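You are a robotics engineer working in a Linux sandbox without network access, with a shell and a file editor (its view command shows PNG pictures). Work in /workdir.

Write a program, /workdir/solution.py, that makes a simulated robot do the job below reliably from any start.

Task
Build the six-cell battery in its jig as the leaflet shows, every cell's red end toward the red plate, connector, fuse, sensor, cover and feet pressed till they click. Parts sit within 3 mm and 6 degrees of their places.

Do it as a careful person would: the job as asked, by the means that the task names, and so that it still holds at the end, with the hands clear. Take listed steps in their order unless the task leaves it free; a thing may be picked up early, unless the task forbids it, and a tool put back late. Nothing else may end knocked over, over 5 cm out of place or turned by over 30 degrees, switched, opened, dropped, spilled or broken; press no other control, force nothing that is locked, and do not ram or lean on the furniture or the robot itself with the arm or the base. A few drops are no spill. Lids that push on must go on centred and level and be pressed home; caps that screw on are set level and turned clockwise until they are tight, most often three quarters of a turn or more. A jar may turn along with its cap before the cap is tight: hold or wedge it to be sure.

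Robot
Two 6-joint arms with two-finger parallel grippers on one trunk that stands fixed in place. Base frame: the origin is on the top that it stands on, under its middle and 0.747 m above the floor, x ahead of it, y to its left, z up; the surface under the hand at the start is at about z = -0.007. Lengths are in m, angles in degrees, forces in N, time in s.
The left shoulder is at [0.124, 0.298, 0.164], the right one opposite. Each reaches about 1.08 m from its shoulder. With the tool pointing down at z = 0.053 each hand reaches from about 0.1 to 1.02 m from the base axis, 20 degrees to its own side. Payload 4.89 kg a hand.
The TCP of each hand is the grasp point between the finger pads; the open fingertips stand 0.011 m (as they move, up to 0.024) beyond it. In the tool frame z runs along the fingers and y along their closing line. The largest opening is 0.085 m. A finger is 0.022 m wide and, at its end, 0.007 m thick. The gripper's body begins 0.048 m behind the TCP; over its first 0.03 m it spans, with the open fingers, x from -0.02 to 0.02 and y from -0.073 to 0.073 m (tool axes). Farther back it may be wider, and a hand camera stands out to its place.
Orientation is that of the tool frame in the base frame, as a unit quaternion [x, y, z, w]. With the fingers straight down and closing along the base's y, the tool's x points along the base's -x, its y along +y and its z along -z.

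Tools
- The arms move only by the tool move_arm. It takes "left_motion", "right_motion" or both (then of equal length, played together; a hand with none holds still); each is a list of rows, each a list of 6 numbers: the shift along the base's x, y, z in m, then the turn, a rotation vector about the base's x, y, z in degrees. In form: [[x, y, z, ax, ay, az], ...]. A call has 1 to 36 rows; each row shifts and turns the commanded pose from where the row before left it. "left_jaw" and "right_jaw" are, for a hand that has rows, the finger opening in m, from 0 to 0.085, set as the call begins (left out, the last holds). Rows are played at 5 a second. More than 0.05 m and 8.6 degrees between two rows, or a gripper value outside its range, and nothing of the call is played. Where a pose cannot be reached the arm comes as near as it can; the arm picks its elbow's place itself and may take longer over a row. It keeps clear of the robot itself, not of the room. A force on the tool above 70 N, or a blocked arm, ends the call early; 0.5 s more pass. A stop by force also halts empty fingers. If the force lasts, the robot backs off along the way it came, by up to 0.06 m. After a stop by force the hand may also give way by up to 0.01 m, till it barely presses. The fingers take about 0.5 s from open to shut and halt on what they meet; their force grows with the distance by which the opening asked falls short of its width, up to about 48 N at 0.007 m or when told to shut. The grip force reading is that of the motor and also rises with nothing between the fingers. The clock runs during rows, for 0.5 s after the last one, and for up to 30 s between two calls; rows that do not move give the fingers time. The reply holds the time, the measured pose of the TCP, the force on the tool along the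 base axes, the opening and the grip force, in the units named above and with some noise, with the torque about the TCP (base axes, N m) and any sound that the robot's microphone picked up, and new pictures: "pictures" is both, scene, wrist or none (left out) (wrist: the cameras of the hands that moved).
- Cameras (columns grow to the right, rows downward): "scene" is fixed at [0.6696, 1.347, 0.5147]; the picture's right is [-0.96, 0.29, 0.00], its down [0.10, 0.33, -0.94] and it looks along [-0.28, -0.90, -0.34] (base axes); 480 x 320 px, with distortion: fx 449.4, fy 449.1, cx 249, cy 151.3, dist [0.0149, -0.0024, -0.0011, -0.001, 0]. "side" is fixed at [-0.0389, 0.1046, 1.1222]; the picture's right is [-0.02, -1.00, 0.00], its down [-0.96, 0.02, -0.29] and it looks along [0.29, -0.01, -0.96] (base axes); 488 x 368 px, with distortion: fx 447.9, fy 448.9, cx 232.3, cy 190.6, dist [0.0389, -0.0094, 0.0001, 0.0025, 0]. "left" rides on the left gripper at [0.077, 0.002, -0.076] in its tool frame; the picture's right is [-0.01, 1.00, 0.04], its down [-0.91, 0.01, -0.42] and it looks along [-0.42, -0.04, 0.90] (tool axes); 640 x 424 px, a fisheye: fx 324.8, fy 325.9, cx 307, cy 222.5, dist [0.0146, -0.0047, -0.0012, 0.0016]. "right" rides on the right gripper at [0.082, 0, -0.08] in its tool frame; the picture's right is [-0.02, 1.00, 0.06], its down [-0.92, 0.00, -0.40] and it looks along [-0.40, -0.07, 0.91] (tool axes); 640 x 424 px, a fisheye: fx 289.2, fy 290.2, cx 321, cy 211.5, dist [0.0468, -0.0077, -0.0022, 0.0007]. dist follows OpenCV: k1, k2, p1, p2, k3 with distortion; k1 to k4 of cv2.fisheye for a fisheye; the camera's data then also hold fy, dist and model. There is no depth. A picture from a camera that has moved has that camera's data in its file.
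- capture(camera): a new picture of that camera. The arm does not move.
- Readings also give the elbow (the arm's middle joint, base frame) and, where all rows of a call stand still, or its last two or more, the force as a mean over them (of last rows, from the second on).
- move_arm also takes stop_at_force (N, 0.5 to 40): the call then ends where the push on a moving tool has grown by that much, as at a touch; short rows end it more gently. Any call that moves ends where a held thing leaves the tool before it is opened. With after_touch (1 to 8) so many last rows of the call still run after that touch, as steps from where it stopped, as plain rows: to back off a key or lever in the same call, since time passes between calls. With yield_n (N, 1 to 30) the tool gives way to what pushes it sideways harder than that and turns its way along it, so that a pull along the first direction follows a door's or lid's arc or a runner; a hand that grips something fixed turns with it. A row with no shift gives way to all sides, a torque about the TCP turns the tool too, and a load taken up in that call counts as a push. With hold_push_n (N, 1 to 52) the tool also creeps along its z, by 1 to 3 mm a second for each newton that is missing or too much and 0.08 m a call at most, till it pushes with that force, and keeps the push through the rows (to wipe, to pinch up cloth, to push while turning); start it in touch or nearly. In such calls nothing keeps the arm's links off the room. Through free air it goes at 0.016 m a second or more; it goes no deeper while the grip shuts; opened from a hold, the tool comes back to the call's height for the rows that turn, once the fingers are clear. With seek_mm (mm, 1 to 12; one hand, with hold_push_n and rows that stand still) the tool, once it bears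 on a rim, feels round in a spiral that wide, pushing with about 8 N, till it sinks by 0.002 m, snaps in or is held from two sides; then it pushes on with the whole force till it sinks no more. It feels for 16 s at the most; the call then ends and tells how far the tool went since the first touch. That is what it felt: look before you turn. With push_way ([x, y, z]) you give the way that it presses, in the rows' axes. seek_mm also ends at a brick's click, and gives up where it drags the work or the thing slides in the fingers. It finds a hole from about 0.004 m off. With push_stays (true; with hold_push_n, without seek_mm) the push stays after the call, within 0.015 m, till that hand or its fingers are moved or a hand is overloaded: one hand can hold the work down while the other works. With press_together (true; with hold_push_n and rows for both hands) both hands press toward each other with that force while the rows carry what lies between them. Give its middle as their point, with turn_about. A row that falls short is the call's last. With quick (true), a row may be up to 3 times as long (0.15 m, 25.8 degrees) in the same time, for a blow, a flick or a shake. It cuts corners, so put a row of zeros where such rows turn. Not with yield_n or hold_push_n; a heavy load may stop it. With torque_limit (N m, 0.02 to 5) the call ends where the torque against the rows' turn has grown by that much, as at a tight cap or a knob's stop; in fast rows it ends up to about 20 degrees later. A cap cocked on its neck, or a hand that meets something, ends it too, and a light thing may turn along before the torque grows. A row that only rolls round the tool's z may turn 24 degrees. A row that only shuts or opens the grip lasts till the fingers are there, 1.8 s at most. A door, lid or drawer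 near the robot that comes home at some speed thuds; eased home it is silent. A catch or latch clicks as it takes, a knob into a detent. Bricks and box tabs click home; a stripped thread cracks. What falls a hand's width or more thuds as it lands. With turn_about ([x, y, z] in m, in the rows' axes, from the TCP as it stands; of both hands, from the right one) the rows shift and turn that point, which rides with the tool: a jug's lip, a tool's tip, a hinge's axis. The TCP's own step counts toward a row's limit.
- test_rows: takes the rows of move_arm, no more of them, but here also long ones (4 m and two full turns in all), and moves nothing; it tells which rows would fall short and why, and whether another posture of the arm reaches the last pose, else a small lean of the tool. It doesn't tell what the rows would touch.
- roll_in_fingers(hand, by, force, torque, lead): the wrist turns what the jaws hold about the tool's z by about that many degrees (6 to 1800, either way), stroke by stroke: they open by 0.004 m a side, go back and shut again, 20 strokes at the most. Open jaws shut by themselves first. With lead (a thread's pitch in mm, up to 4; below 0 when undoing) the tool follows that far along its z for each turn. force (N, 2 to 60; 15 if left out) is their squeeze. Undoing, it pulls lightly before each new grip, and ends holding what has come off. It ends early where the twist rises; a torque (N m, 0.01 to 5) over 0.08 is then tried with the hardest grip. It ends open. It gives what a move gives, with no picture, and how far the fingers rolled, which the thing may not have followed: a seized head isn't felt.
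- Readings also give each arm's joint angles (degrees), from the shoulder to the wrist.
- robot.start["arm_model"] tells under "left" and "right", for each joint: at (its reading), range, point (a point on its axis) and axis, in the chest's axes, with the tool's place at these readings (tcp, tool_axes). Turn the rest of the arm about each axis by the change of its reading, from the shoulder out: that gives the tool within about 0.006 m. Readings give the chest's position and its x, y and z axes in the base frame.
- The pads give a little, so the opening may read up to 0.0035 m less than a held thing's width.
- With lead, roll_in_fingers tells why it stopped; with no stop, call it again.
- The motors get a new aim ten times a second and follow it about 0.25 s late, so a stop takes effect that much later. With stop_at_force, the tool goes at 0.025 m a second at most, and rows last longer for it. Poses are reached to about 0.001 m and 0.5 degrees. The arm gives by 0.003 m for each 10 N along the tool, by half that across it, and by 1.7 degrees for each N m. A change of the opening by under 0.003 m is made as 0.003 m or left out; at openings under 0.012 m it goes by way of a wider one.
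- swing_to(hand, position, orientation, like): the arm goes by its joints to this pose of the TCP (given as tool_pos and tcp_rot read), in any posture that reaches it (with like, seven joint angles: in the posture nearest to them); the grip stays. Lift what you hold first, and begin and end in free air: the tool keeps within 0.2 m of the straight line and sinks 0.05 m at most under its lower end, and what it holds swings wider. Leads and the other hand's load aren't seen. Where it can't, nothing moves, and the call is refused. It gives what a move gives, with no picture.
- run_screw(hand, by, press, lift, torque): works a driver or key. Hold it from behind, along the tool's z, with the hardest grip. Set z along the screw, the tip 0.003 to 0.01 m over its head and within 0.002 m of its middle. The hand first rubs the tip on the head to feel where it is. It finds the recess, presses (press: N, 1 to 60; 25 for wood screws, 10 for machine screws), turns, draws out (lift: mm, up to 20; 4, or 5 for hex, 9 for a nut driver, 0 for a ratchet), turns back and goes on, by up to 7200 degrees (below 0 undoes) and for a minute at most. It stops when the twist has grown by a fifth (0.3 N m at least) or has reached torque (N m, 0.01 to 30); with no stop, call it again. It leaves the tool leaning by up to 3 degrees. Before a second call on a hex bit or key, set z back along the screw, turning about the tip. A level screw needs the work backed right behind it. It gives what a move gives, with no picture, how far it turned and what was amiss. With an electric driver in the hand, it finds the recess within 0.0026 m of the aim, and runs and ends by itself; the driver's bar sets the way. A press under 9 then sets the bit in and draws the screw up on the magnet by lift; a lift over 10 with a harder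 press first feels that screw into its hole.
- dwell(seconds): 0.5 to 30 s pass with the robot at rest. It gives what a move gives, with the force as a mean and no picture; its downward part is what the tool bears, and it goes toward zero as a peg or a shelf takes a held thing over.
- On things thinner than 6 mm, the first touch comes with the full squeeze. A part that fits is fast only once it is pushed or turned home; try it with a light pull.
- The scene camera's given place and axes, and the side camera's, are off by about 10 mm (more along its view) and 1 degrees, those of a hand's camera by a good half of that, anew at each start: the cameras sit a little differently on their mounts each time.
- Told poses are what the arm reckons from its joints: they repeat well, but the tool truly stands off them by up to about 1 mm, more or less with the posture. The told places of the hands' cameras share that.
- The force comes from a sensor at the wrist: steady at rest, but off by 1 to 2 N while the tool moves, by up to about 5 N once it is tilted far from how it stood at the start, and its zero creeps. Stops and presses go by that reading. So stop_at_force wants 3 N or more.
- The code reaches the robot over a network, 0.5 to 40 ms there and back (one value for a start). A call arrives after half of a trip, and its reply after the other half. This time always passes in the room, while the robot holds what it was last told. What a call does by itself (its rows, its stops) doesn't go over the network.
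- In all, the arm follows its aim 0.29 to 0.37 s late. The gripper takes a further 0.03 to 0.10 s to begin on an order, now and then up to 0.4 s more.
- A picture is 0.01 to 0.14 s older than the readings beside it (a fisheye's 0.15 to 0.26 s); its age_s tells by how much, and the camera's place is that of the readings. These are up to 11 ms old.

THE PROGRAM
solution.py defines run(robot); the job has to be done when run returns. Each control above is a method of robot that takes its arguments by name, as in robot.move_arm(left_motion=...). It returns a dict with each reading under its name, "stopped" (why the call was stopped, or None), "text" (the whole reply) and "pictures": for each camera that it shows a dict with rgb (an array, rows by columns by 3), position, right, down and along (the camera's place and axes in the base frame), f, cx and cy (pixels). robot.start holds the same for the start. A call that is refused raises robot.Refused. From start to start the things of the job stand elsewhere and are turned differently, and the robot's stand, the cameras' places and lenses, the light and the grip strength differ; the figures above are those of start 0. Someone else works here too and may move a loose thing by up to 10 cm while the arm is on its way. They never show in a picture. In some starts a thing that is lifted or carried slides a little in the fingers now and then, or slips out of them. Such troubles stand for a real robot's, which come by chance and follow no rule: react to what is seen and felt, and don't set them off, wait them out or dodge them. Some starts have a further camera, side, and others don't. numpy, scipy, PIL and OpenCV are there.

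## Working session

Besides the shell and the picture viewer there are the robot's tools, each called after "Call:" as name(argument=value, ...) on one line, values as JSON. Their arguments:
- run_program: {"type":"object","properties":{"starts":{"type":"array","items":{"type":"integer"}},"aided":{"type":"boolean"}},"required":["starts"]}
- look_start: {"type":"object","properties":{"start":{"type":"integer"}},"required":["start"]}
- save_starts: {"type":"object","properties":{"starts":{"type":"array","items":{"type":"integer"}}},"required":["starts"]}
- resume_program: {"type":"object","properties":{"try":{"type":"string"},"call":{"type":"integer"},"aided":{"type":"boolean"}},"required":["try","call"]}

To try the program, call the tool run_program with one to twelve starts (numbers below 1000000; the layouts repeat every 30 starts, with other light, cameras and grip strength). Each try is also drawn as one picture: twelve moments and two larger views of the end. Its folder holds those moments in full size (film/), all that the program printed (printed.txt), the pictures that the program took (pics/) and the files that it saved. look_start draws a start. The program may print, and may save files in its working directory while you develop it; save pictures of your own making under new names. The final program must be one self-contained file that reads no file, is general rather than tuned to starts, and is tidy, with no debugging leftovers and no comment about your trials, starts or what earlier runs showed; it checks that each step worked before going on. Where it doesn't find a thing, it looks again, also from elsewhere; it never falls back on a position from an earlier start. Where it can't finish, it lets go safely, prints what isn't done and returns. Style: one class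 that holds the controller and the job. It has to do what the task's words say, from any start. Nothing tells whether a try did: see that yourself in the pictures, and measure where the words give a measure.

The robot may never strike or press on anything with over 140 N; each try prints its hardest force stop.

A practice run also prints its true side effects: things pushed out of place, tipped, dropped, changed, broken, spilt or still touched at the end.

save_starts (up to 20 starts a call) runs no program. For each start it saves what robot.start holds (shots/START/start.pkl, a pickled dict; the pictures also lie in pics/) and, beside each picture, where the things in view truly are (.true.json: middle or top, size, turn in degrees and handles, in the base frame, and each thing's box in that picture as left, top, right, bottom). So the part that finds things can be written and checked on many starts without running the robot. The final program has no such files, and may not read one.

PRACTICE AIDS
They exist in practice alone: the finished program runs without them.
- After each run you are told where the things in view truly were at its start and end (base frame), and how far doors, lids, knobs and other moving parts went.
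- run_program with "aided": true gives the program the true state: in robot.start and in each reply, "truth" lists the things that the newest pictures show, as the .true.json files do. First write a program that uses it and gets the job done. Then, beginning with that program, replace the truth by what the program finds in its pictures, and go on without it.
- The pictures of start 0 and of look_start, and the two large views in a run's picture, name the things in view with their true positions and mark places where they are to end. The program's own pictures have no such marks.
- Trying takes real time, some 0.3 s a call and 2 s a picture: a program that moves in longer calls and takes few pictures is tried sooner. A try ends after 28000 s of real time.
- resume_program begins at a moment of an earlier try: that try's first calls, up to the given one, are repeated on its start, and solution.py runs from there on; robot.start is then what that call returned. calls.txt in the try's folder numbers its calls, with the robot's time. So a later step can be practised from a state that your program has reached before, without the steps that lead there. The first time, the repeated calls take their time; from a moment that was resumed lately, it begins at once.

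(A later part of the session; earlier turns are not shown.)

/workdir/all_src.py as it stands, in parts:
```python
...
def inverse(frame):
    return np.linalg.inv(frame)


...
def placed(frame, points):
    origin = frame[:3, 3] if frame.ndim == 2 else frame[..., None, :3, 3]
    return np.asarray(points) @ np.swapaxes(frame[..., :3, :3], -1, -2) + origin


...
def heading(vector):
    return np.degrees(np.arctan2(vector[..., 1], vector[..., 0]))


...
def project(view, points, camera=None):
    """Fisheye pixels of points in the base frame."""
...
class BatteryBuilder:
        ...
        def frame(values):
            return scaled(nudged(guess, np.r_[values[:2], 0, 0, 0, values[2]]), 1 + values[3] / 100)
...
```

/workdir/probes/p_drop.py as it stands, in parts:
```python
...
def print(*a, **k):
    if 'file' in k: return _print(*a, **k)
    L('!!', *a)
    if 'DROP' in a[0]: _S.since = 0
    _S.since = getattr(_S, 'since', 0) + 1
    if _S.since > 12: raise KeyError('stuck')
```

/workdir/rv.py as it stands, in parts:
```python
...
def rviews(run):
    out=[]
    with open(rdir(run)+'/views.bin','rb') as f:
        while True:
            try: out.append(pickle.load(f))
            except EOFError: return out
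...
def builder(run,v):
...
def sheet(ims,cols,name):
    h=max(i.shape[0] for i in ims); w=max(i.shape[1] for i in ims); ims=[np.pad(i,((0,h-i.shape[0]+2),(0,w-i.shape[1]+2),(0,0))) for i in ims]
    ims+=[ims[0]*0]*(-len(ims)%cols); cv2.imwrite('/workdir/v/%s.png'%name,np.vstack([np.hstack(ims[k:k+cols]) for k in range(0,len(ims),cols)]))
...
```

```bash
cd /workdir && cat src/i_job.py
```

```text
    # ------------------------------------------------------------ handling

    def pick(self, plan):
        """Takes hold of a part as planned."""
        part, hand = plan.part, plan.hand
        hover = self.hovering(part.frame @ plan.grasp, 0.015)
        wide = self.best_room(hand, hover[None])[0] > 0.009
        self.confirm(part, self.read(self.picture(hover, hand, WIDEST if wide else plan.opening)))
        relief, grip = widened(self.relief(part), 1), part.frame @ plan.grasp
        spare, spare_open = (headroom(relief, grip, gripper_points(opening)) for opening in (plan.width, plan.opening))
        self.move(hand, jaw=plan.opening, rest=1)
        early = self.move(hand, [shifted(grip, 0.022 * EZ)], rest=2, stop_at_force=LIGHT_PUSH)
        feel = spare_open + 0.002 if min(spare, spare_open) < 0.0018 else 0
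        touch = 0.022 if early else self.lower(grip, 0.003, feel)
        if touch is not None:
            if touch > 0.003:
                self.doubts.append((part.frame, part.kind.model.half + 0.04))
                raise RuntimeError(f"a finger landed on something beside the {part.kind.name}")
            part.frame = shifted(part.frame, np.clip(touch + spare_open, -0.002, 0.002) * EZ)
            stretch = (tip_reach(plan.opening) - tip_reach(plan.width)) * grip[2, 2]
            grip = shifted(grip, (touch + stretch + np.clip(spare - 0.0005, 0.0002, 0.0015)) * EZ)
        if feel or touch is not None:
            self.move(hand, [grip])
        self.move(hand, jaw=plan.width - SQUEEZE, rest=3)
        if not self.holds(plan):
            raise RuntimeError(f"the fingers didn't close on the {part.kind.name}")
        planned = inverse(plan.grasp)
        self.load = altered(plan, held=shifted(planned, (inverse(self.tool(hand)) @ part.frame - planned)[:3, 3] * [1, 0, 1]))

    def sight_load(self, view):
        """Measures how the part sits in the fingers, where it may have slid; most likely that is downward."""
        load, view = self.load, self.read(frame_view(altered(view), self.mount[view.hand], 0))
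        if not self.holds(load):
            raise RuntimeError(f"the {load.part.kind.name} has slipped out")
        model = load.part.kind.model
        ends = with_edges(model, np.abs(unit(model.spans) @ load.held[0, :3]) < 0.8)
        view.odd[:], view.sure[:] = np.maximum(view.odd, 0.6), 1
        view = marked(altered(view, rim=self.rim), model, (view.tool @ load.held)[:3, 3], ())
        spread = 1, 0.15, 2, 0.3, min(2, 0.02 / np.abs(load.held[0, :3] * model.half).max()), 0.3

        def fit(shape, start, windows):
            step, support = fit_edges(lambda step: [(view, view.camera, shape, view.tool @ nudged(load.held, start + step), ())], spread, windows)
            return start + step, support[0]

        starts = [(x, 0, z, 0, 0, 0) for x, z in SLIDES]
        if load.part.kind.name == "board":
            starts += [step_between(load.held, pose(axes=turn(EZ, twist)) @ load.held) for twist in (4, -4)]
        steps, supports = map(np.array, zip(*[fit(model, start, (4, 3, 2, 1.5)) for start in starts]))
        merits = supports + [fit(ends, step, ())[1] for step in steps] + pose_scores(ends, view.tool @ nudged(load.held, steps), [view])[1]
        doubts = np.minimum(0.06 * np.abs(steps[:, 0]), 0.35) + np.maximum(0.02 * steps[:, 2], -0.12 * steps[:, 2]) + 0.1 * np.abs(steps[:, 5])
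        load.held = nudged(load.held, steps[np.argmax(merits - doubts)])

    def sight_jig(self, view):
        """Measures the shell's place in the jig; returns the correction for where this arm reckons the jig to be."""
        host = (self.fitted("cover") + self.fitted("shell"))[:1]
        fronts = [(part.kind.model, part.frame) for part in self.fitted()]
        if self.load:
            fronts.append((self.load.part.kind.model, view.tool @ self.load.held))

        def unpack(values):
            return [nudged(self.jig, step) @ inverse(self.jig) for step in (values[:6], np.r_[values[6:8], 0, 0, 0, values[8]])]

        def scene(values):
            error, slide = unpack(values)
            return [(view, view.camera, self.jig_shape, error @ self.jig, fronts)] + [
                (view, view.camera, part.kind.model, error @ slide @ part.frame, [each for each in fronts if each[1] is not part.frame]) for part in host]

        values, support = fit_edges(scene, (1, 1, 0.5, 0.15, 0.15, 0.3, 0.3, 0.3, 0.15), (5, 3, 2, 1.5))
        if host and self.load and self.load.part.kind.name != "cover" and support[1] < 0.33:
            raise InterruptedError(f"the {host[0].kind.name} doesn't show in the jig")
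        error, slide = unpack(values)
        for part in self.fitted():
            part.frame = slide @ part.frame
        return error

    def set_down(self, goal):
        """Puts the held part down on the bench at a pose."""
        hand, load = self.hand, self.load
        self.sight_load(self.picture(self.hovering(goal @ inverse(load.held), 0.015)))
        hover, touch = self.aim[hand], self.lower(goal @ inverse(load.held), 0.005, 0.004)
        if touch is not None and touch > 0.006:
            self.doubts.append((goal, load.part.kind.model.half + 0.04))
            self.move(hand, [hover])
            raise RuntimeError(f"something lies where the {load.part.kind.name} was to go")
        self.load, load.part.frame, load.part.presses = None, goal, 0
        self.move(hand, jaw=load.width + RELEASE, rest=2)
        self.move(hand, [self.hovering(self.aim[hand])], load.opening)

    def feel_in(self, place, clear, mouth, beyond):
        """Lowers the held part toward its place, and beside it for as long as it lands on a rim.

        Returns the place over which it has entered, or None.
        """
        hand, touches = self.hand, []
        spots = shifted(place, PECKS @ place[:3, :2].T * (MM, MM, 0))
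        for count in range(len(spots) + 1):
            rim = max([0] + [each for each in touches if each < clear + 0.005])
            inside = max(mouth, min(mouth + 0.0015, rim - 0.0007), min(mouth + 0.004, rim - 0.0045))
            last = count == len(spots) or min(touches, default=inside) < inside
            spot = spots[np.argmin(touches + 0.3 * MM * np.linalg.norm(PECKS[:count], axis=1)) if last else count]
            above = shifted(spot, (max([clear] + touches) + 0.003) * EZ)
            self.move(hand, [shifted(self.aim[hand], max((above - self.aim[hand])[2, 3], 0) * EZ), above], rest=1)
            touch = self.lower(spot, clear + MM, beyond, ENTRY_FORCE)
            if touch is None or self.clicked or touch < inside + 0.0007 * last:
                return spot
            if last or count > 3 and min(touches) > clear + 0.005:
                return None
            touches.append(touch)

    def insert(self):
        """Puts the held part into its seat."""
        load, hand = self.load, self.hand
        kind, relief = load.part.kind, widened(self.relief(load.part), 1)
        entry = -headroom(widened(relief, 4), load.goal, np.vstack([kind.model.corners, kind.model.middles]))
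        self.go(hand, self.hovering(load.goal @ inverse(load.held), 0.015))
        self.clicked = False
        for _ in range(2):
            if self.move(hand, [shifted(load.goal @ inverse(load.held), (entry + 0.008) * EZ)], stop_at_force=ENTRY_FORCE):
                self.rise(0.005)
            view = self.picture()
            self.sight_load(view)
            error = self.sight_jig(view)
            load.goal = error @ self.seat_pose(kind, load.seat) @ load.twin
            place = load.goal @ inverse(load.held)
            spare = headroom(relief, inverse(error) @ place, gripper_points(load.width, load.width + RELEASE)) - MM
            drop = max(-spare, 0)
            entered = self.feel_in(shifted(place, drop * EZ), entry - drop, max(kind.catch - drop, 0.0024), np.clip(spare, 0, 0.006))
            if entered is not None:
                return self.push_home(shifted(entered, -drop * EZ), -spare - MM / 2, error)
            gap = entry + 0.008 - (self.aim[hand] - place)[2, 3]
            self.rise(max(gap, 0.004))
            if gap < 0.003:
                break
        self.doubts.append(self.site)
        raise RuntimeError(f"the {kind.name} didn't go into its seat")

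    def push_home(self, place, floor, error):
        """Pushes on the held part, which has entered its seat, lets go of it, and presses it if it hasn't clicked.

        It is never pulled back, as it might take the shell with it, and not pushed hard with the fingertips just over a wall.
        """
        load, self.load = self.load, None
        part, kind = load.part, load.part.kind
        part.frame, relief = self.seat_pose(kind, load.seat), widened(self.relief(part), 1)
        if kind.catch:
            cramped = (self.aim[self.hand] - place)[2, 3] - floor < 0.0025
            self.bear_down(place, FIRM_PUSH if cramped else HARDEST_PUSH, max(floor, -0.006))
        else:
            self.bear_down(place, LIGHT_PUSH, max(floor, 0) + MM)
        openings = load.width + RELEASE * np.arange(1, 4 if kind.catch else 2)
        spares = np.minimum.accumulate([headroom(relief, inverse(error) @ self.aim[self.hand], gripper_points(each)) for each in openings])
        self.move(self.hand, jaw=openings[spares > min(spares[0], MM) - MM][-1], rest=2)
        self.rise(0.03)
        self.press(part, load.seat, error)

    def press(self, part, seat, error):
        """Feels whether a part is down in its seat, and presses it with the shut fingers till it is or till it clicks."""
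        hand, kind = self.hand, part.kind
        frame, proud = self.seat_pose(kind, seat), 0
        if not (kind.catch and self.clicked):
            tops = self.pressing_poses(hand, part, placed(frame, kind.crown), [heading(self.aim[hand][:3, 1]) - 90])
            if not len(tops):
                raise RuntimeError(f"the {hand} hand can't press the {kind.name}")
            top = error @ tops[0]
            self.move(hand, [shifted(top, 0.024 * EZ)], 0, rest=2)
            proud, part.presses = self.lower(top, 0.009, 0.004), part.presses + 1
            if proud is not None and kind.catch and -0.0025 < proud < 0.011:
                proud = self.bear_down(top, HARDEST_PUSH, -0.003)
            elif proud is not None and 0.0015 < proud < 0.011:
                self.bear_down(top, FIRM_PUSH, MM)
                self.rise(0.012)
                proud = self.lower(top, 0.009, 0.004)
            self.rise(0.012)
        silent = kind.catch and not self.clicked
        if proud is not None and abs(proud) < (0.0012 * (part.presses > 1) if silent else 0.0025):
            if silent:
                print(f"The {kind.name} is pressed right down, but no click was heard.")
            part.frame, part.seat = frame, seat
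            self.map_battery()
        self.move(hand, [self.hovering(self.aim[hand], 0.015)])
        if part.seat is None:
            self.doubts += [self.site] * bool(part.presses == 2 or proud is None or proud > 0.006)
            raise RuntimeError(f"the {kind.name} isn't home in its seat")

    def pressing_poses(self, hand, part, spot, headings):
        """Poses, the most upright first, in which a hand's shut fingers bear on a spot of a part and on nothing else."""
        slants = [(0, 0)] + [lean * np.array(way) for lean in (12, 22) for way in ((1, 0), (-1, 0), (0, 1), (0, -1))]
        axes = np.array([turn(EZ, way) @ turn(EY, lean) @ turn(EX, roll) @ DOWN for lean, roll in slants for way in headings])
        tools = np.array([shifted(tool, tool[:3, 0] * (MM, MM, 0) * shift) for tool in fingertip_poses(spot, axes) for shift in (0, 4, -4)])
        free = headroom(widened(self.relief(part), 2), tools, gripper_points(0)) > -MM / 2
        return tools[free & (self.ease(hand, tools, 0) > -1)]

    def press_in_place(self, part, seat):
        """Presses home a part that lies in a seat without being held."""
        self.clicked = False
        for hand in (self.hand, OTHER[self.hand]):
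            frame = self.seat_pose(part.kind, seat)
            for top in self.pressing_poses(hand, part, placed(frame, part.kind.crown), heading(frame[:3, 0]) + np.array([0, 180, 90, -90]))[:1]:
                return self.press(part, seat, self.sight_jig(self.picture(self.hovering(top, 0.015), hand, 0.06)))
        raise RuntimeError(f"no hand reaches the {part.kind.name}")

    def shoves(self, part):
        """Ways to shove a part along the bench toward more room, as (hand, pose behind it, stroke, the part's shift), best first."""
        model, fingers, ways = part.kind.model, gripper_points(0), []
        relief, crowded = self.relief(part), widened(self.relief(), 1)
        steps, near_steps = -widened(-relief, 1), widened(relief, 14)
        points = placed(part.frame, np.vstack([model.corners, model.points]))
        targets = (points + part.frame[:3, 3]) * (0.5, 0.5, 0) + (points[:, 2].min() + 0.002) * EZ
        for way in turn(np.outer(range(0, 360, 20), EZ)) @ EX:
            track = points + np.linspace(0.2 * SHOVE * way, SHOVE * way, 9)[:, None]
            if (under(steps, track) - track[..., 2]).max() > 0.0015:
                continue
            nearest = min(0.25, *[np.linalg.norm((track[-1] - foot)[:, :2], axis=1).min() for foot in (*BASE.values(), 0)])
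            gain = 60 * nearest - 1.2 * np.mean(under(near_steps, track[-1]) > targets[0, 2])
            backs, leans = np.outer(self.chance.uniform(0, model.half.max() + 0.014, 5000), way), self.chance.uniform(-1, 1, (5000, 3))
            tools = fingertip_poses(self.chance.choice(targets, 5000) - backs, turn(leans * (35, 35, 0)) @ turn(leans * 180 * EZ) @ DOWN)
            strokes, able = backs + 0.6 * SHOVE * way, np.flatnonzero(tools[:, :3, 2] @ way < 0.1)
            for share in np.linspace(0, 1, 5):
                able = able[headroom(relief if share else crowded, shifted(tools[able], share * strokes[able]), fingers) > 0]
            tools, strokes = tools[able[:60]], strokes[able[:60]]
            for hand in SIDE if len(able) else ():
                ease = np.minimum(self.ease(hand, tools, 0), self.ease(hand, shifted(tools, strokes), 0))
                ways += [(gain + each - tool[2, 2], hand, tool, stroke, SHOVE * way) for each, tool, stroke in zip(ease, tools, strokes) if each > -1]
        return [way[1:] for way in sorted(ways, key=lambda way: self.chance.normal(-way[0], 0.1))]

    def shove(self, part):
        """Shoves a part that can't be gripped where it lies a little way along, with the shut fingers."""
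        for hand, behind, stroke, shift in self.shoves(part)[:1]:
            self.go(hand, self.hovering(behind, 0.015), 0)
            self.move(hand, [shifted(behind, 0.03 * EZ)], rest=2)
            if self.lower(behind, 0.008) is not None:
                self.rise(MM)
            self.move(hand, shifted(self.aim[hand], np.linspace(0, stroke, 16)), stop_at_force=LIGHT_PUSH)
            part.frame = shifted(part.frame, shift)
            return self.move(hand, [shifted(self.aim[hand], 0.015 * EZ - 0.1 * shift), self.hovering(self.aim[hand], 0.015)])
        raise RuntimeError(f"there is no way to take the {part.kind.name}")

    def hand_over(self):
        """Passes the held part to the other hand, which takes it by its faces."""
        give, take = self.load, self.load.taker
        self.sight_load(self.picture(give.goal @ give.grasp))
        grip = shifted(take.grip, (self.tool(give.hand) @ give.held - give.goal)[:3, 3])
        clear = pose(-0.04 * EZ)
        self.go(take.hand, grip @ clear, take.opening)
        if not self.move(take.hand, [grip], stop_at_force=TOUCH_FORCE):
            self.move(take.hand, jaw=0, rest=3)
        passed = self.holds(take) and self.holds(give)
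        leaves, self.load = (give, altered(take, held=inverse(take.grasp))) if passed else (take, give)
        self.move(leaves.hand, jaw=leaves.width + 0.014, rest=2)
        self.move(leaves.hand, [self.aim[leaves.hand] @ clear @ clear])
        self.hand = self.load.hand
        if not passed:
            raise RuntimeError(f"the other hand didn't get the {give.part.kind.name}")

    def let_go(self):
        """Draws the hand up, and puts back what it still holds."""
        with contextlib.suppress(RuntimeError):
            if not self.load:
                self.move(self.hand, jaw=self.opening(self.hand) + 0.006, rest=1)
            self.move(self.hand, [shifted(self.aim[self.hand], 0.015 * EZ), self.hovering(self.aim[self.hand], 0.015)])
        if self.load:
            self.put_back()

    def recover(self, knock):
        """After a failed step, lets go, and looks for the leaflet if it may have been shifted and for what has slipped out."""
        load, tool = self.load, self.aim[self.hand]
        slipped = load and not self.holds(load)
        if slipped:
            self.load, load.part.frame = None, self.settled(load.part.kind.model, tool @ load.held)
        self.let_go()
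        self.knocks += knock
        if self.knocks > 2:
            raise RuntimeError("things are not as they were seen, time and again")
        with contextlib.suppress(RuntimeError):
            if knock or box_gap(tool[:3, 3], *self.boxes[0]) < 0.06:
                self.draw_up()
                self.find_leaflet()
            if slipped and (load.seat is None or np.linalg.norm((load.part.frame - load.goal)[:2, 3]) > 0.01):
                self.find_again(load.part, load.part.frame[:3, 3])

    def put_back(self):
        """Puts the held part down where it was taken, else on a free spot, else right below the hand."""
        hand, load = self.hand, self.load
        model, carried = load.part.kind.model, self.aim[hand] @ load.held
        spare = pose(np.array(self.free_spots(load.part, self.relief(load.part))), self.levelled(load.part.kind, carried)[:3, :3])
        for goal in [load.part.frame] * all(part is not load.part for part in self.in_the_way()) + list(self.settled(model, spare)):
            with contextlib.suppress(RuntimeError):
                if self.load and self.holds(load):
                    self.set_down(goal)
        if self.load:
            load.part.frame = self.settled(model, self.aim[hand] @ load.held)
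            with contextlib.suppress(RuntimeError):
                self.lower(load.part.frame @ inverse(load.held))
            self.load = None
            with contextlib.suppress(RuntimeError):
                self.move(hand, jaw=load.width + RELEASE, rest=2)
                self.rise(0.05)

    # ------------------------------------------------------------ the job

    def advance(self, part, stages):
        """Makes one move with a loose part, or with a neighbour that hems it in; one that is hard to take goes to a free spot first."""
        kind = part.kind
        self.examine(part)
        seat = self.seat_under(part) if 0 in stages else None
        if seat is not None and not part.presses and not kind.sign:
            return self.press_in_place(part, seat)
        plan = self.plan(part, part.frame, stages)
        if not plan:
            neighbours = without(self.loose_within(part.frame, kind.model.half + 0.025), part)
            if seat is not None:
                return self.press_in_place(part, seat)
            if not neighbours or 0 not in stages:
                self.failed = []
                return self.shove(part)
            return self.advance(neighbours[self.chance.integers(len(neighbours))], (1, 2, 3))
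        self.failed.append((plan.hand, part.frame @ plan.grasp))
        self.pick(plan)
        place = plan.goal @ inverse(self.load.held)
        if seat is not None and seat == plan.seat and kind.catch > (part.frame - plan.goal)[2, 3] > -kind.catch:
            self.clicked, self.idle = False, self.force()
            return self.push_home(place, -0.003, pose())
        self.move(self.hand, [shifted(self.aim[self.hand], 0.015 * EZ), self.hovering(self.aim[self.hand], 0.015)])
        if plan.taker:
            self.hand_over()
        if plan.seat is None:
            self.set_down(plan.goal)
        else:
            self.insert()
        self.failed.pop()

    def loose_within(self, frame, half):
        return [part for part in self.loose() if box_gap(placed(part.frame, part.kind.model.points), frame, half).min() < 0]

    def in_the_way(self):
        """The loose parts that lie where the battery is built, and the large ones that lie on others."""
        return self.loose_within(*self.site) + [part for part in self.loose("shell") + self.loose("cover") if self.beneath(part)]

    def fit(self, name):
        """Fits all parts of a kind, after clearing the jig of others."""
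        kind, self.failed, self.searches = self.kinds[name], [], 0
        for _ in range(32 + 4 * len(kind.seats)):
            if not self.free_seats(kind):
                return
            try:
                while self.doubts:
                    self.check_place(*self.doubts.pop())
                strays = sorted(self.in_the_way(), key=lambda part: (not self.beneath(part), part.kind is kind))
                part = strays[0] if strays else self.fetch(name)
                self.advance(part, range(any(stray.kind is not kind for stray in strays), 4))
            except self.troubles as trouble:
                print(f"{name}: {trouble}")
                self.recover(isinstance(trouble, InterruptedError))
        if self.free_seats(kind):
            raise RuntimeError(f"the {name} couldn't be fitted")

    def build(self):
        """Does the job step by step, draws the hands away, and tells what is left undone."""
        names = [name for step in STEPS for name in step]
        try:
            self.get_bearings()
            while names:
                self.fit(names[0])
                names.pop(0)
        except self.troubles as trouble:
            print(f"Stopping: {trouble}")
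        with contextlib.suppress(*self.troubles):
            self.let_go()
            self.rise(0.08)
        print("Not fitted: " + ", ".join(names) if names else "The battery is built.")


def run(robot):
    BatteryBuilder(robot).build()
```

```bash
cd /workdir && cat rv.py && cat tail.py && ls runs | grep 039 && tail -30 runs/039_start146/log.txt | cut -c1-220
```

```text
"""replay helpers for runs with views.bin"""
from dev import *
import zlib, __main__
class Refused(Exception): pass
__main__.Refused=Refused
def rdir(run): return sorted(glob.glob('/workdir/runs/%s*'%run))[0]
def rviews(run):
    out=[]
    with open(rdir(run)+'/views.bin','rb') as f:
        while True:
            try: out.append(pickle.load(f))
            except EOFError: return out
_K={}
def builder(run,v):
    B=BatteryBuilder.__new__(BatteryBuilder); st=pickle.loads(pickle.dumps(v.state if hasattr(v,'state') else v)); vars(B).update(st)
    if run not in _K: _K.clear(); _K[run]=dict(pickle.loads(zlib.decompress(open(rdir(run)+'/big.bin','rb').read())),kinds=part_kinds(B.scale),jig_shape=jig_model(B.scale))
    vars(B).update(_K[run])
    for p in B.parts: p.kind=B.kinds[p.kind]
    vars(B).pop('parks',0); vars(B).setdefault('dismissed',[]); B.bare=B.ground; B.map_battery(); vars(B).setdefault('refused',{h:[] for h in SIDE})
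    for p in B.parts: vars(p).setdefault('presses',0); vars(p).setdefault('trust',.6)
    for k,x in dict(doubts=[],knocks=0,site=(B.jig,B.kinds['shell'].model.half+(.008,.018,.03))).items(): vars(B).setdefault(k,x)
    if B.load: B.load.part=B.parts[B.load.part]
    return B
def tnear(v,name,p):
    c=[t for t in v.truth if name in t['name']]
    return min(c,key=lambda t:np.linalg.norm(p-np.array(t['centre']))) if c else None
def sheet(ims,cols,name):
    h=max(i.shape[0] for i in ims); w=max(i.shape[1] for i in ims); ims=[np.pad(i,((0,h-i.shape[0]+2),(0,w-i.shape[1]+2),(0,0))) for i in ims]
    ims+=[ims[0]*0]*(-len(ims)%cols); cv2.imwrite('/workdir/v/%s.png'%name,np.vstack([np.hstack(ims[k:k+cols]) for k in range(0,len(ims),cols)]))
def state(run,n): return builder(run,pickle.load(open(rdir(run)+'/state_%d.pkl'%n,'rb')))
def near(B,name,xy): return min([p for p in B.parts if name in p.kind.name],key=lambda p:np.linalg.norm(p.frame[:2,3]*1000-xy))
def show(p): return 'NONE' if not p else '%s seat %s w %.0f/%.0f tilt %.0f>%.0f tip %s m %.2f'%((p.hand[0],p.seat,p.width*1000,p.opening*1000)+tuple(np.degrees(np.arccos(-np.clip((x@p.grasp)[2,2],-1,1))) for x in (p.part.frame,p.goal))+((placed(p.grasp,tip_reach(p.width)*EZ)*1000).round(),getattr(p,'merit',0)))


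# ---- development tail
import pickle, time, traceback, sys, glob
np.set_printoptions(precision=1, suppress=True, linewidth=200)
_LOG = open('log.txt', 'w'); _T0 = time.time(); _S = Record(n=0, t=0.0, views=0, truth={}, B=None)
import re
def L(*a): print('%d %.0fs' % (_S.n, _S.t), re.sub(r'\.(?=[ \]])', '', re.sub(r'\s+', ' ', ' '.join(map(str, a)))).replace('[ ', '[').replace(' ]', ']'), file=_LOG, flush=True)
_print = print
def print(*a, **k):
    if 'file' in k: return _print(*a, **k)
    L('!!', *a); _print(*a)
class Spy:
    def __init__(s, r): s.r = r; s.start = r.start; s.Refused = r.Refused
    def __getattr__(s, name):
        def call(*a, **k):
            r = getattr(s.r, name)(*a, **k); _S.n += 1; _S.t = r.get('time', _S.t)
            if r.get('truth') and r.get('pictures'): _S.truth = r['truth']
            if name == 'test_rows':
                if 'fall short' in r['text']: L('  test', r['text'][:260])
            else:
                h = 'left' if 'left_motion' in k else 'right'
                why = str(r['stopped'] or '').replace('the force on the tool changed by as much as was asked', 'TOUCH').split('; the commanded')[0].split('hand): ')[-1]
                extra = {x: r[x] for x in r if not x.startswith(('left', 'right', 'chest', 'stop')) and x not in ('text', 'time', 'pictures', 'truth', 'head pan, tilt') and r[x]}
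                if extra or why not in ('', 'TOUCH') or 'hold_push_n' in k or (h + '_jaw' in k and not np.any(k[h + '_motion'])) or np.linalg.norm(r[h + '_contact_force']) > 8:
                    L('    ', h[0], ' '.join('%s %g' % (x[-6:], round(v, 4)) for x, v in k.items() if isinstance(v, (int, float))), np.array(r[h + '_tool_pos']) * 1000, 'F', np.array(r[h + '_contact_force']).round(), 'open %.1f/%.0f' % (r[h + '_opening'] * 1000, r[h + '_grasp_force']), why, extra or '')
            return r
        return call
def _true(name, frame):
    c = [t for t in _S.truth if name in t['name']]
    if not c: return ''
    t = min(c, key=lambda t: np.linalg.norm(frame[:3, 3] - t['centre']))
    return 'est-true %s yaw %.0f tilt %s' % ((frame[:3, 3] - t['centre']) * 1000, wrapped(heading(frame[:3, 0]) - t['yaw']), t['tilt'])
def _d(a, b): return np.r_[(b - a)[:3, 3] * 1000, turn_between(a, b)]
def _wrap(name):
    def deco(f):
        old = getattr(BatteryBuilder, name); setattr(BatteryBuilder, name, lambda B, *a, **k: f(B, lambda: old(B, *a, **k), *a)); return f
    return deco
def _state(B):
    d = {k: v for k, v in vars(B).items() if k not in ('robot', 'reply', 'troubles', 'get_bearings') + _BIG}
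    d['parts'] = [altered(p, kind=p.kind.name, views=[]) for p in B.parts]
    if B.load: d['load'] = altered(B.load, part=[p is B.load.part for p in B.parts].index(True))
    return d
_BIG = ('ground', 'paint', 'fussy', 'surface', 'rays', 'fixtures', 'kinds', 'jig_shape', 'footing', 'rim', 'bare', 'fixed')
@_wrap('picture')
def _(B, f, *a):
    v = f(); _S.views += 1; fr = sys._getframe(); names = []
    while fr: names.append(fr.f_code.co_name); fr = fr.f_back
    tag = [n for n in names if hasattr(BatteryBuilder, n) and n not in ('picture', 'look')][0]
    w = altered(v, png=cv2.imencode('.png', v.image.astype(np.uint8))[1], tag=tag, n=_S.n, truth=_S.truth, state=_state(B)); del w.image, w.lit, w.clear
    with open('views.bin', 'ab') as o: pickle.dump(w, o)
    return v
@_wrap('get_bearings')
def _(B, f):
    f(); import zlib; open('big.bin', 'wb').write(zlib.compress(pickle.dumps({k: getattr(B, k) for k in _BIG[:6]}), 1))
    L('scale %.4f level %.1f' % (B.scale, B.level * 1000), 'jig', B.jig[:3, 3] * 1000, '%.1f' % heading(B.jig[:3, 0]), 'offset', B.offset['left'] * 1000)
@_wrap('map_bench')
def _(B, f, st):
    f(); G = inverse(B.jig) @ st; L('leaflet', G[:2, 3] * 1000, '%.1f %.3f' % (heading(G[:3, 0]), np.linalg.norm(G[:3, 0])))
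@_wrap('take_stock')
def _(B, f, *a):
    n = len(B.parts); f(); L('stock', '; '.join('%s %s %.2f' % (p.kind.name[:5], (p.frame[:2, 3] * 1000).astype(int), p.trust) for p in B.parts[n:]), 'MISSING', [k for k in B.kinds if B.missing(k)])
@_wrap('advance')
def _(B, f, part, *a):
    pickle.dump(_state(B), open('state_%d.pkl' % _S.n, 'wb')); L('==', part.kind.name, part.frame[:3, 3] * 1000, 'wall %.0f' % (time.time() - _T0)); return f()
@_wrap('examine')
def _(B, f, part, *a):
    f(); L('  examined up', part.frame[2, :3], _true(part.kind.name, part.frame))
@_wrap('confirm')
def _(B, f, part, *a):
    o = part.frame; f(); L('  confirmed', _d(o, part.frame), _true(part.kind.name, part.frame))
@_wrap('pick')
def _(B, f, p):
    L('  plan', p.hand, 'seat', p.seat, 'w %.0f/%.0f' % (p.width * 1000, p.opening * 1000), 'tilt %.0f>%.0f' % tuple(np.degrees(np.arccos(-min(1, max(-1, (x @ p.grasp)[2, 2])))) for x in (p.part.frame, p.goal)), 'tip', placed(p.grasp, tip_reach(p.width) * EZ) * 1000, p.goal[:3, 3] * 1000); return f()
@_wrap('sight_load')
def _(B, f, v, *a):
    o = B.load.held; r = f(); L('  load', _d(o, B.load.held), 'sup', r and round(r, 2), _true(B.load.part.kind.name, v.tool @ B.load.held)); return r
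@_wrap('sight_jig')
def _(B, f, *a):
    r = f(); s = B.fitted('shell'); L('  jig', _d(B.jig, r @ B.jig), 'shell', _d(B.jig, s[0].frame)[[0, 1, 5]] if s else ''); return r
@_wrap('lower')
def _(B, f, goal, *a):
    r = f(); L('  lower', r if r is None else '%.1f' % (r * 1000), 'err', _d(goal, B.tool(B.hand))[:3]); return r
def run(robot):
    B = _S.B = BatteryBuilder(Spy(robot))
    if RESUME:
        import zlib, shutil
        d = glob.glob('/workdir/runs/%s*' % RESUME[0])[0]; _S.n = RESUME[1]; shutil.copy(d + '/big.bin', '.')
        vars(B).update(pickle.load(open(d + '/state_%d.pkl' % RESUME[1], 'rb'))); vars(B).update(pickle.loads(zlib.decompress(open(d + '/big.bin', 'rb').read())))
        B.kinds, B.jig_shape = part_kinds(B.scale), jig_model(B.scale)
        for p in B.parts: p.kind = B.kinds[p.kind]
        B.bare = B.ground; B.map_battery()
        B.get_bearings = lambda: None
    try: (globals().get('probe') or BatteryBuilder.build)(B)
    except Exception as e: L('EXC', repr(e), [(f.name, f.lineno) for f in traceback.extract_tb(e.__traceback__) if f.name not in ('_', '<lambda>')]); _print('EXC', repr(e))
    try: B.draw_up(); B.find_leaflet()
    except Exception as e: L('no leaflet', repr(e))
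    T = robot.capture(camera='scene').get('truth') or []; T = T + [t for t in _S.truth if all(np.linalg.norm(np.subtract(t['centre'], u['centre'])) > .003 for u in T)]
    sh = [t for t in T if 'shell' in t['name']]
    if sh and hasattr(B, 'kinds'):
        F = pose(sh[0]['centre'], turn(EZ, sh[0]['yaw'])); out = ['shell %s' % _d(shifted(B.jig, B.kinds['shell'].model.half[2] * EZ), F)[[0, 1, 2, 5]]]
        for n, k in list(B.kinds.items())[1:]:
            for t in [t for t in T if n in t['name']]:
                p = placed(inverse(F), t['centre']); d = min((p - s[:3, 3] for s in k.seats), key=np.linalg.norm)
                out.append('%s %s y%.0f t%s' % (n[:5], d * 1000, wrapped(t['yaw'] - sh[0]['yaw']), t['tilt']))
        L('FINAL', '; '.join(out))
    L('done wall %.0f cpu %.0f' % (time.time() - _T0, time.process_time()))
039_start140
039_start141
039_start142
039_start143
039_start145
039_start146
1880 2405s !! foot: no foot was found
1881 2416s  r ht_jaw 0.085 [393.3 -454.8 116.1] F [0 1 -0] open 85.1/0 
1931 2456s stock MISSING ['foot']
1971 2521s stock MISSING ['foot']
1971 2521s !! foot: no foot was found
1972 2532s  r ht_jaw 0.085 [386.2 -451.8 118] F [0 1 0] open 85.1/0 
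2022 2572s stock MISSING ['foot']
2059 2642s stock MISSING ['foot']
2059 2642s !! foot: no foot was found
2060 2652s  r ht_jaw 0.085 [381 -458.3 116] F [-0 0 0] open 85.1/0 
2110 2692s stock MISSING ['foot']
2147 2746s stock MISSING ['foot']
2147 2746s !! foot: no foot was found
2148 2757s  r ht_jaw 0.085 [393.5 -454.8 116.1] F [-0 0 0] open 85.1/0 
2198 2797s stock MISSING ['foot']
2235 2858s stock MISSING ['foot']
2235 2858s !! foot: no foot was found
2236 2868s  r ht_jaw 0.085 [409.6 -417.3 117.7] F [-0 0 1] open 85.1/0 
2286 2908s stock MISSING ['foot']
2323 2970s stock MISSING ['foot']
2323 2970s !! foot: no foot was found
2324 2980s  r ht_jaw 0.085 [342.7 -433.3 116.9] F [-0 -0 1] open 85.1/0 
2374 3023s stock MISSING ['foot']
2414 3094s stock MISSING ['foot']
2414 3094s !! foot: no foot was found
2414 3094s EXC KeyError('stuck') [('run', 2231), ('build', 2125), ('fit', 2114), ('print', 2262)]
2415 3094s  test left hand would fall short: row 5 (row 5: the arm would meet the other arm; short by 0.038 m and 0.0 degrees; no clear posture reaches the last pose from here; it does with the tool turned by [-15.0, 3.0
2426 3118s leaflet [18.1 200] 3.7 0.954
2426 3118s FINAL shell [-0.4 0.5 -0.1 0]; minus [0.7 0.3 0.6] y-180 t0; link [0.7 0.6 0.6] y1 t0; link [-0.4 0.7 0.6] y-180 t0; plus [-0.3 -0 0.6] y-180 t0; board [-0.4 0.2 1.1] y-180 t0; conne [0.5 0.4 0.7] y0 t1; fuse 
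2426 3118s done wall 3243 cpu 672
```

```bash
cd /workdir && grep FINAL runs/039_start146/log.txt | tr ';' '\n' | tail -8; grep -n "^123[0-9] \|^124[0-9] \|^125[0-9] " runs/039_start146/log.txt | cut -c1-200; ls runs/039_start146; cat probes/p_drop.py; cat > t_tmp.py <<'E'
from rv import *
vs=rviews('039_start146')
seen={}
for v in vs:
    if v.n>1230:
        for t in v.truth:
            if 'foot' in t['name']: seen.setdefault(tuple(t['centre']),[]).append((v.n,v.tag,t['tilt']))
for k,x in seen.items(): print(k,len(x),x[:6])
B=builder('039_start146',vs[-1]); print(B.jig[:3,3],heading(B.jig[:3,0]),B.level)
for k in seen: print(placed(inverse(B.jig),k))
E
python t_tmp.py
```

```text
 senso [0.3 0.1 1.4] y-180 t0
 cell [0.3 0.1 0.8] y0 t3
 cell [0.4 -0.1 0.8] y0 t8
 cell [0.1 0.1 0.8] y0 t8
 cell [0.3 -0.6 0.8] y0 t7
 cell [0.1 -0.6 0.8] y0 t8
 cell [0.2 -0.2 0.8] y0 t82
 cover [0 0 1.7] y0 t0
331:1231 1611s  lower None err [-0.2 -0.2 0.3]
332:1232 1613s  r ht_jaw 0.0047 [318.5 -456.8 37.3] F [0 0 1] open 11.7/53 
333:1238 1619s  r ht_jaw 0.0247 [343.1 48 88.7] F [0 0 1] open 24.4/0 
334:1239 1621s  r ht_jaw 0.0047 [343.1 48 88.6] F [0 0 1] open 4.4/0 
335:1239 1621s !! foot: DROP
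336:1240 1622s  r ht_jaw 0.0104 [343.1 48 88.6] F [-0 0 2] open 10.8/0 
337:1248 1627s stock MISSING ['foot']
338:1248 1627s == foot [216 90.8 5.4] wall 1781
339:1257 1646s  examined up [-0 0 1] 
340:1257 1646s  plan left seat 0 w 13/25 tilt 0>0 tip [0 0 1.6] [364 52.6 30.7]
big.bin
calls.txt
film
film.png
log.txt
pics
printed.txt
solution.py
state_1043.pkl
state_1077.pkl
state_1086.pkl
state_1117.pkl
state_1140.pkl
state_1152.pkl
state_1175.pkl
state_1214.pkl
state_1248.pkl
state_147.pkl
state_190.pkl
state_236.pkl
state_279.pkl
state_325.pkl
state_349.pkl
state_401.pkl
state_444.pkl
state_474.pkl
state_531.pkl
state_559.pkl
state_623.pkl
state_651.pkl
state_692.pkl
state_728.pkl
state_748.pkl
state_794.pkl
state_839.pkl
state_871.pkl
state_917.pkl
state_94.pkl
state_952.pkl
state_998.pkl
views.bin
import os
_start = int(os.getcwd().split('start')[-1]); _rng = np.random.default_rng(_start)
_order = [n for s in STEPS for n in s]; _todo = set(_order[(2, 4, 5, 6, 7, 8, 8)[_start % 7]:]) | {'cell2'}
@_wrap('insert')
def _(B, f):
    l = B.load; k = l.part.kind.name + '2' * (l.part.kind.name == 'cell' and len(B.fitted('cell')) > 3)
    if k in _todo:
        _todo.remove(k)
        B.go(B.hand, shifted(B.hovering(l.goal @ inverse(l.held), 0.015), _rng.normal(0, .012, 3) * [1, 1, 0] - 0.01 * B.jig[:3, 1]))
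        B.move(B.hand, jaw=l.width + .012, rest=3); B.move(B.hand, jaw=max(l.width - .008, 0), rest=3)
        raise RuntimeError('DROP')
    return f()
def print(*a, **k):
    if 'file' in k: return _print(*a, **k)
    L('!!', *a)
    if 'DROP' in a[0]: _S.since = 0
    _S.since = getattr(_S, 'since', 0) + 1
    if _S.since > 12: raise KeyError('stuck')
[ 0.33 -0.03  0.01] -98.04243047783054 -0.0017591836005325153
```

```bash
cd /workdir && ls runs/039_start146/film; cat > t_tmp.py <<'E'
from rv import *
vs=[v for v in rviews('039_start146') if 1239<v.n<1250]
sheet([cv2.imdecode(v.png,1)[...,::-1] for v in vs][:2],2,'a')
E
python t_tmp.py
```

```text
00_0s.png
01_48s.png
02_195s.png
03_302s.png
04_464s.png
05_717s.png
06_1104s.png
07_1359s.png
08_1675s.png
09_2078s.png
10_2846s.png
11_3118s.png
```

View /workdir/v/a.png

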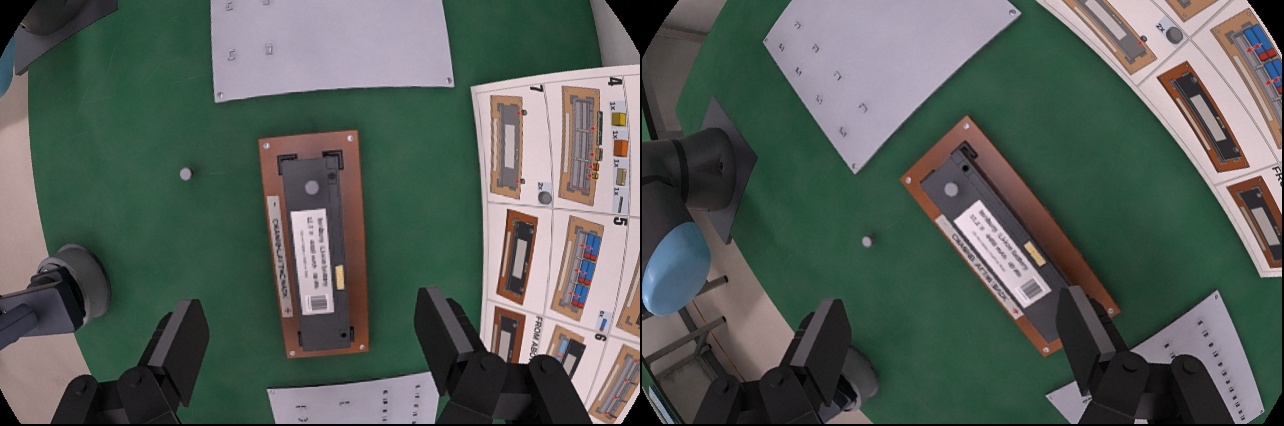

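```bash
cd /workdir && cat > t_tmp.py <<'E'
from rv import *
ims=[]
for run,lo,hi,name in (('039_start142',615,660,'connector'),('039_start143',559,590,'fuse'),('039_start140',870,900,'sensor')):
    vs=[v for v in rviews(run) if lo<v.n<hi and v.tag=='examine'][-3:]
    B=builder(run,vs[-1]); p=[p for p in B.parts if p.kind.name==name][0]
    print(run,[v.n for v in vs],(inverse(B.jig)@p.frame).round(3)*[1,1,1,1000],[ (t['centre'],t['tilt'],t['yaw']) for t in vs[-1].truth if name in t['name']],p.frame[:3,3]*1000)
    for v in vs:
        im=cv2.imdecode(v.png,1)[...,::-1]; c=project(v,p.frame[:3,3]).astype(int)
        ims.append(cv2.resize(im[max(c[1]-70,0):c[1]+70,c[0]-100:c[0]+100],None,fx=2,fy=2,interpolation=cv2.INTER_CUBIC))
sheet(ims,3,'a')
E
python t_tmp.py; ls runs/039_start14[023]/state* | awk -F/ '{printf "%s ", substr($2,10) ":" substr($3,7,length($3)-10)}'
```

```text
039_start142 [648, 654, 657] [[  -0.      0.      1.     55.  ]
 [   0.87   -0.49    0.    -13.  ]
 [   0.49    0.87   -0.     13.  ]
 [   0.      0.      0.   1000.  ]] [([0.312, -0.012, 0.023], 90, 172.0)] [312.24 -11.85  22.3 ]
039_start143 [577, 580, 589] [[   0.      0.01    1.    -21.  ]
 [   0.83   -0.55    0.01    6.  ]
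 [   0.55    0.83   -0.01   11.  ]
 [   0.      0.      0.   1000.  ]] [([0.334, 0.079, 0.018], 90, 179.0)] [333.9   78.3   18.63]
039_start140 [888, 891, 897] [[   1.      0.     -0.03   58.  ]
 [  -0.03   -0.     -1.    -16.  ]
 [  -0.      1.      0.      6.  ]
 [   0.      0.      0.   1000.  ]] [([0.304, -0.106, 0.013], 82, -84.0)] [ 304.68 -105.09   10.92]
140:1002 140:101 140:148 140:191 140:229 140:262 140:306 140:339 140:382 140:416 140:462 140:497 140:547 140:580 140:614 140:664 140:692 140:728 140:775 140:805 140:833 140:870 140:882 140:894 140:906 140:918 140:930 140:942 140:954 140:966 140:978 140:990 142:184 142:299 142:327 142:370 142:413 142:460 142:508 142:551 142:581 142:615 142:627 142:639 142:651 142:663 142:675 142:687 142:699 142:711 142:723 142:735 142:747 142:91 143:149 143:192 143:240 143:290 143:333 143:380 143:416 143:466 143:497 143:525 143:559 143:571 143:583 143:598 143:610 143:622 143:634 143:646 143:658 143:670 143:682 143:694 143:94 
```

View /workdir/v/a.png

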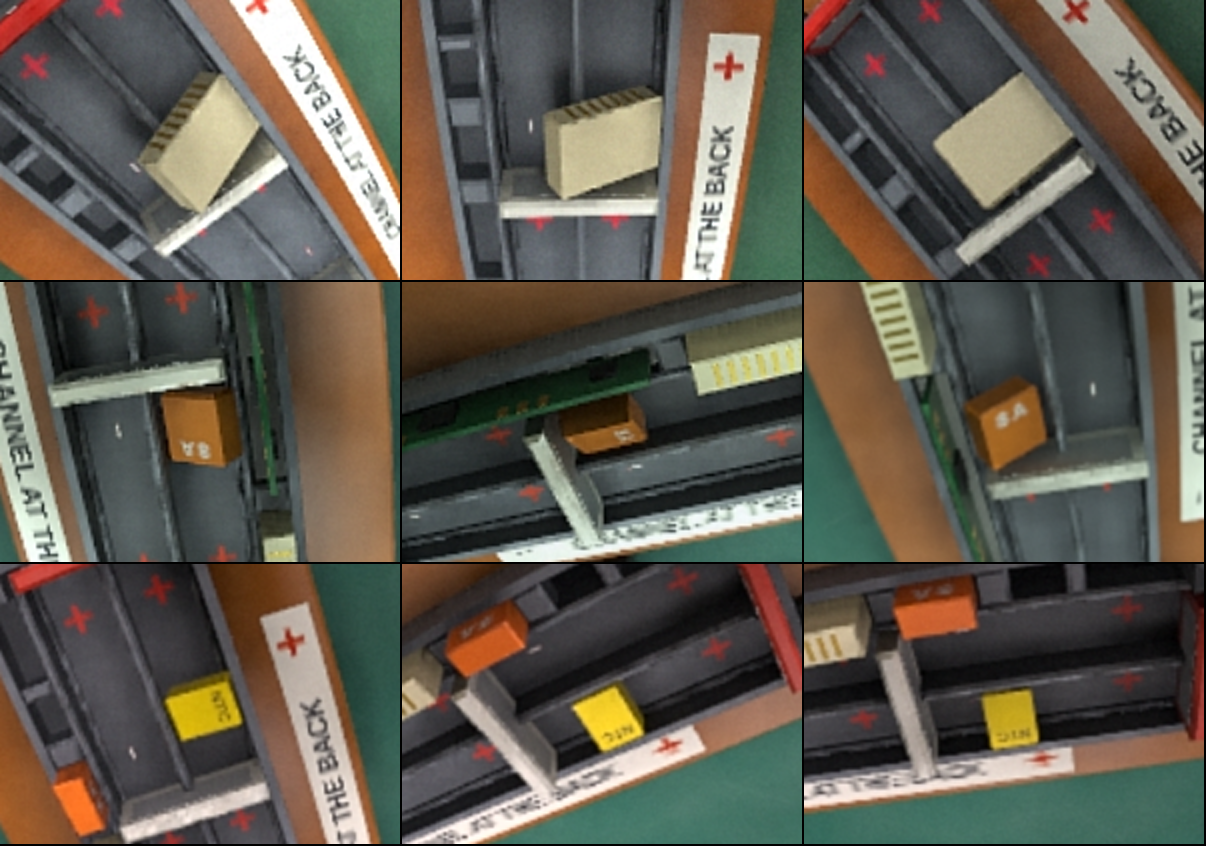

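```bash
cd /workdir && cat ed.py t_hook.py
```

```text
import glob
def _f(a):
    c=[f for f in sorted(glob.glob('/workdir/src/*.py'))+['/workdir/tail.py'] if a in open(f).read()]; assert len(c)==1,(a,c); return c[0]
def sub(a,b):
    f=_f(a); s=open(f).read(); assert s.count(a)==1,(f,a,s.count(a)); open(f,'w').write(s.replace(a,b))
def put(new,old=None):
    """replace the function/method with the name of new's first def (or old) by new"""
    import re
    new=new.strip('\n')+'\n'; m=re.search(r'^( *)def (\w+)\(',new,re.M); ind=m.group(1); head='\n'+ind+'def '+(old or m.group(2))+'('
    c=[f for f in sorted(glob.glob('/workdir/src/*.py')) if head in open(f).read()]; assert len(c)==1,(head,c)
    s=open(c[0]).read(); i=s.index(head)+1; L=s[i:].split('\n'); k=1
    while k<len(L) and (not L[k].strip() or L[k].startswith(ind+' ')): k+=1
    while not L[k-1].strip(): k-=1
    open(c[0],'w').write(s[:i]+new+'\n'.join(L[k:]))
from rv import *
import time,collections
k=int(sys.argv[1]); rng=np.random.default_rng(k); out=collections.Counter(); t0=time.time()
runs=[d.split('/')[1] for d in sorted(glob.glob('runs/03[015]*/big.bin'))]
while time.time()-t0<450:
    run=runs[rng.integers(len(runs))]; n=sorted(int(f.split('_')[-1][:-4]) for f in glob.glob(rdir(run)+'/state_*'))[2]
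    B=state(run,n); B.failed=[]
    if not B.fitted('shell'): continue
    c=[p for p in B.loose() if p.kind.name not in('cover',)]; p=c[rng.integers(len(c))]; kind=p.kind
    for _ in range(200):
        h=('left','right','pole')[rng.integers(3)]; r=rng.uniform(.11,.17) if h!='pole' else rng.uniform(.07,.11); a=rng.uniform(-100,100)
        spot=(BASE[h]*[1,1,0] if h!='pole' else 0)+turn(EZ,a)@EX*r
        p.frame=B.settled(kind.model,pose(spot,turn(EZ,rng.uniform(0,360))@kind.rests[rng.integers(min(2,len(kind.rests)))]))
        pts=placed(p.frame,np.vstack([kind.model.corners,kind.model.points])); u=under(B.relief(p),pts)
        if np.ptp(u)<.001 and u.max()<B.level+.0065: break
    else: continue
    log=[]
    for it in range(5):
        pl=B.plan(p,p.frame,(1,2,3) if kind.name!='board' else (0,1,2,3))
        if pl: log.append('plan'); break
        D=B.shoves(p)
        if not D: log.append('none'); continue
        log.append('shove'); p.frame=B.settled(kind.model,shifted(p.frame,D[0][3]))
    out[' '.join(log)]+=1
    if log[-1]!='plan' or len(log)>2: print(run,kind.name,h,'r %.0f a %.0f'%(r*1000,a),'up %.1f'%p.frame[2,2],log,flush=True)
print(out)
```

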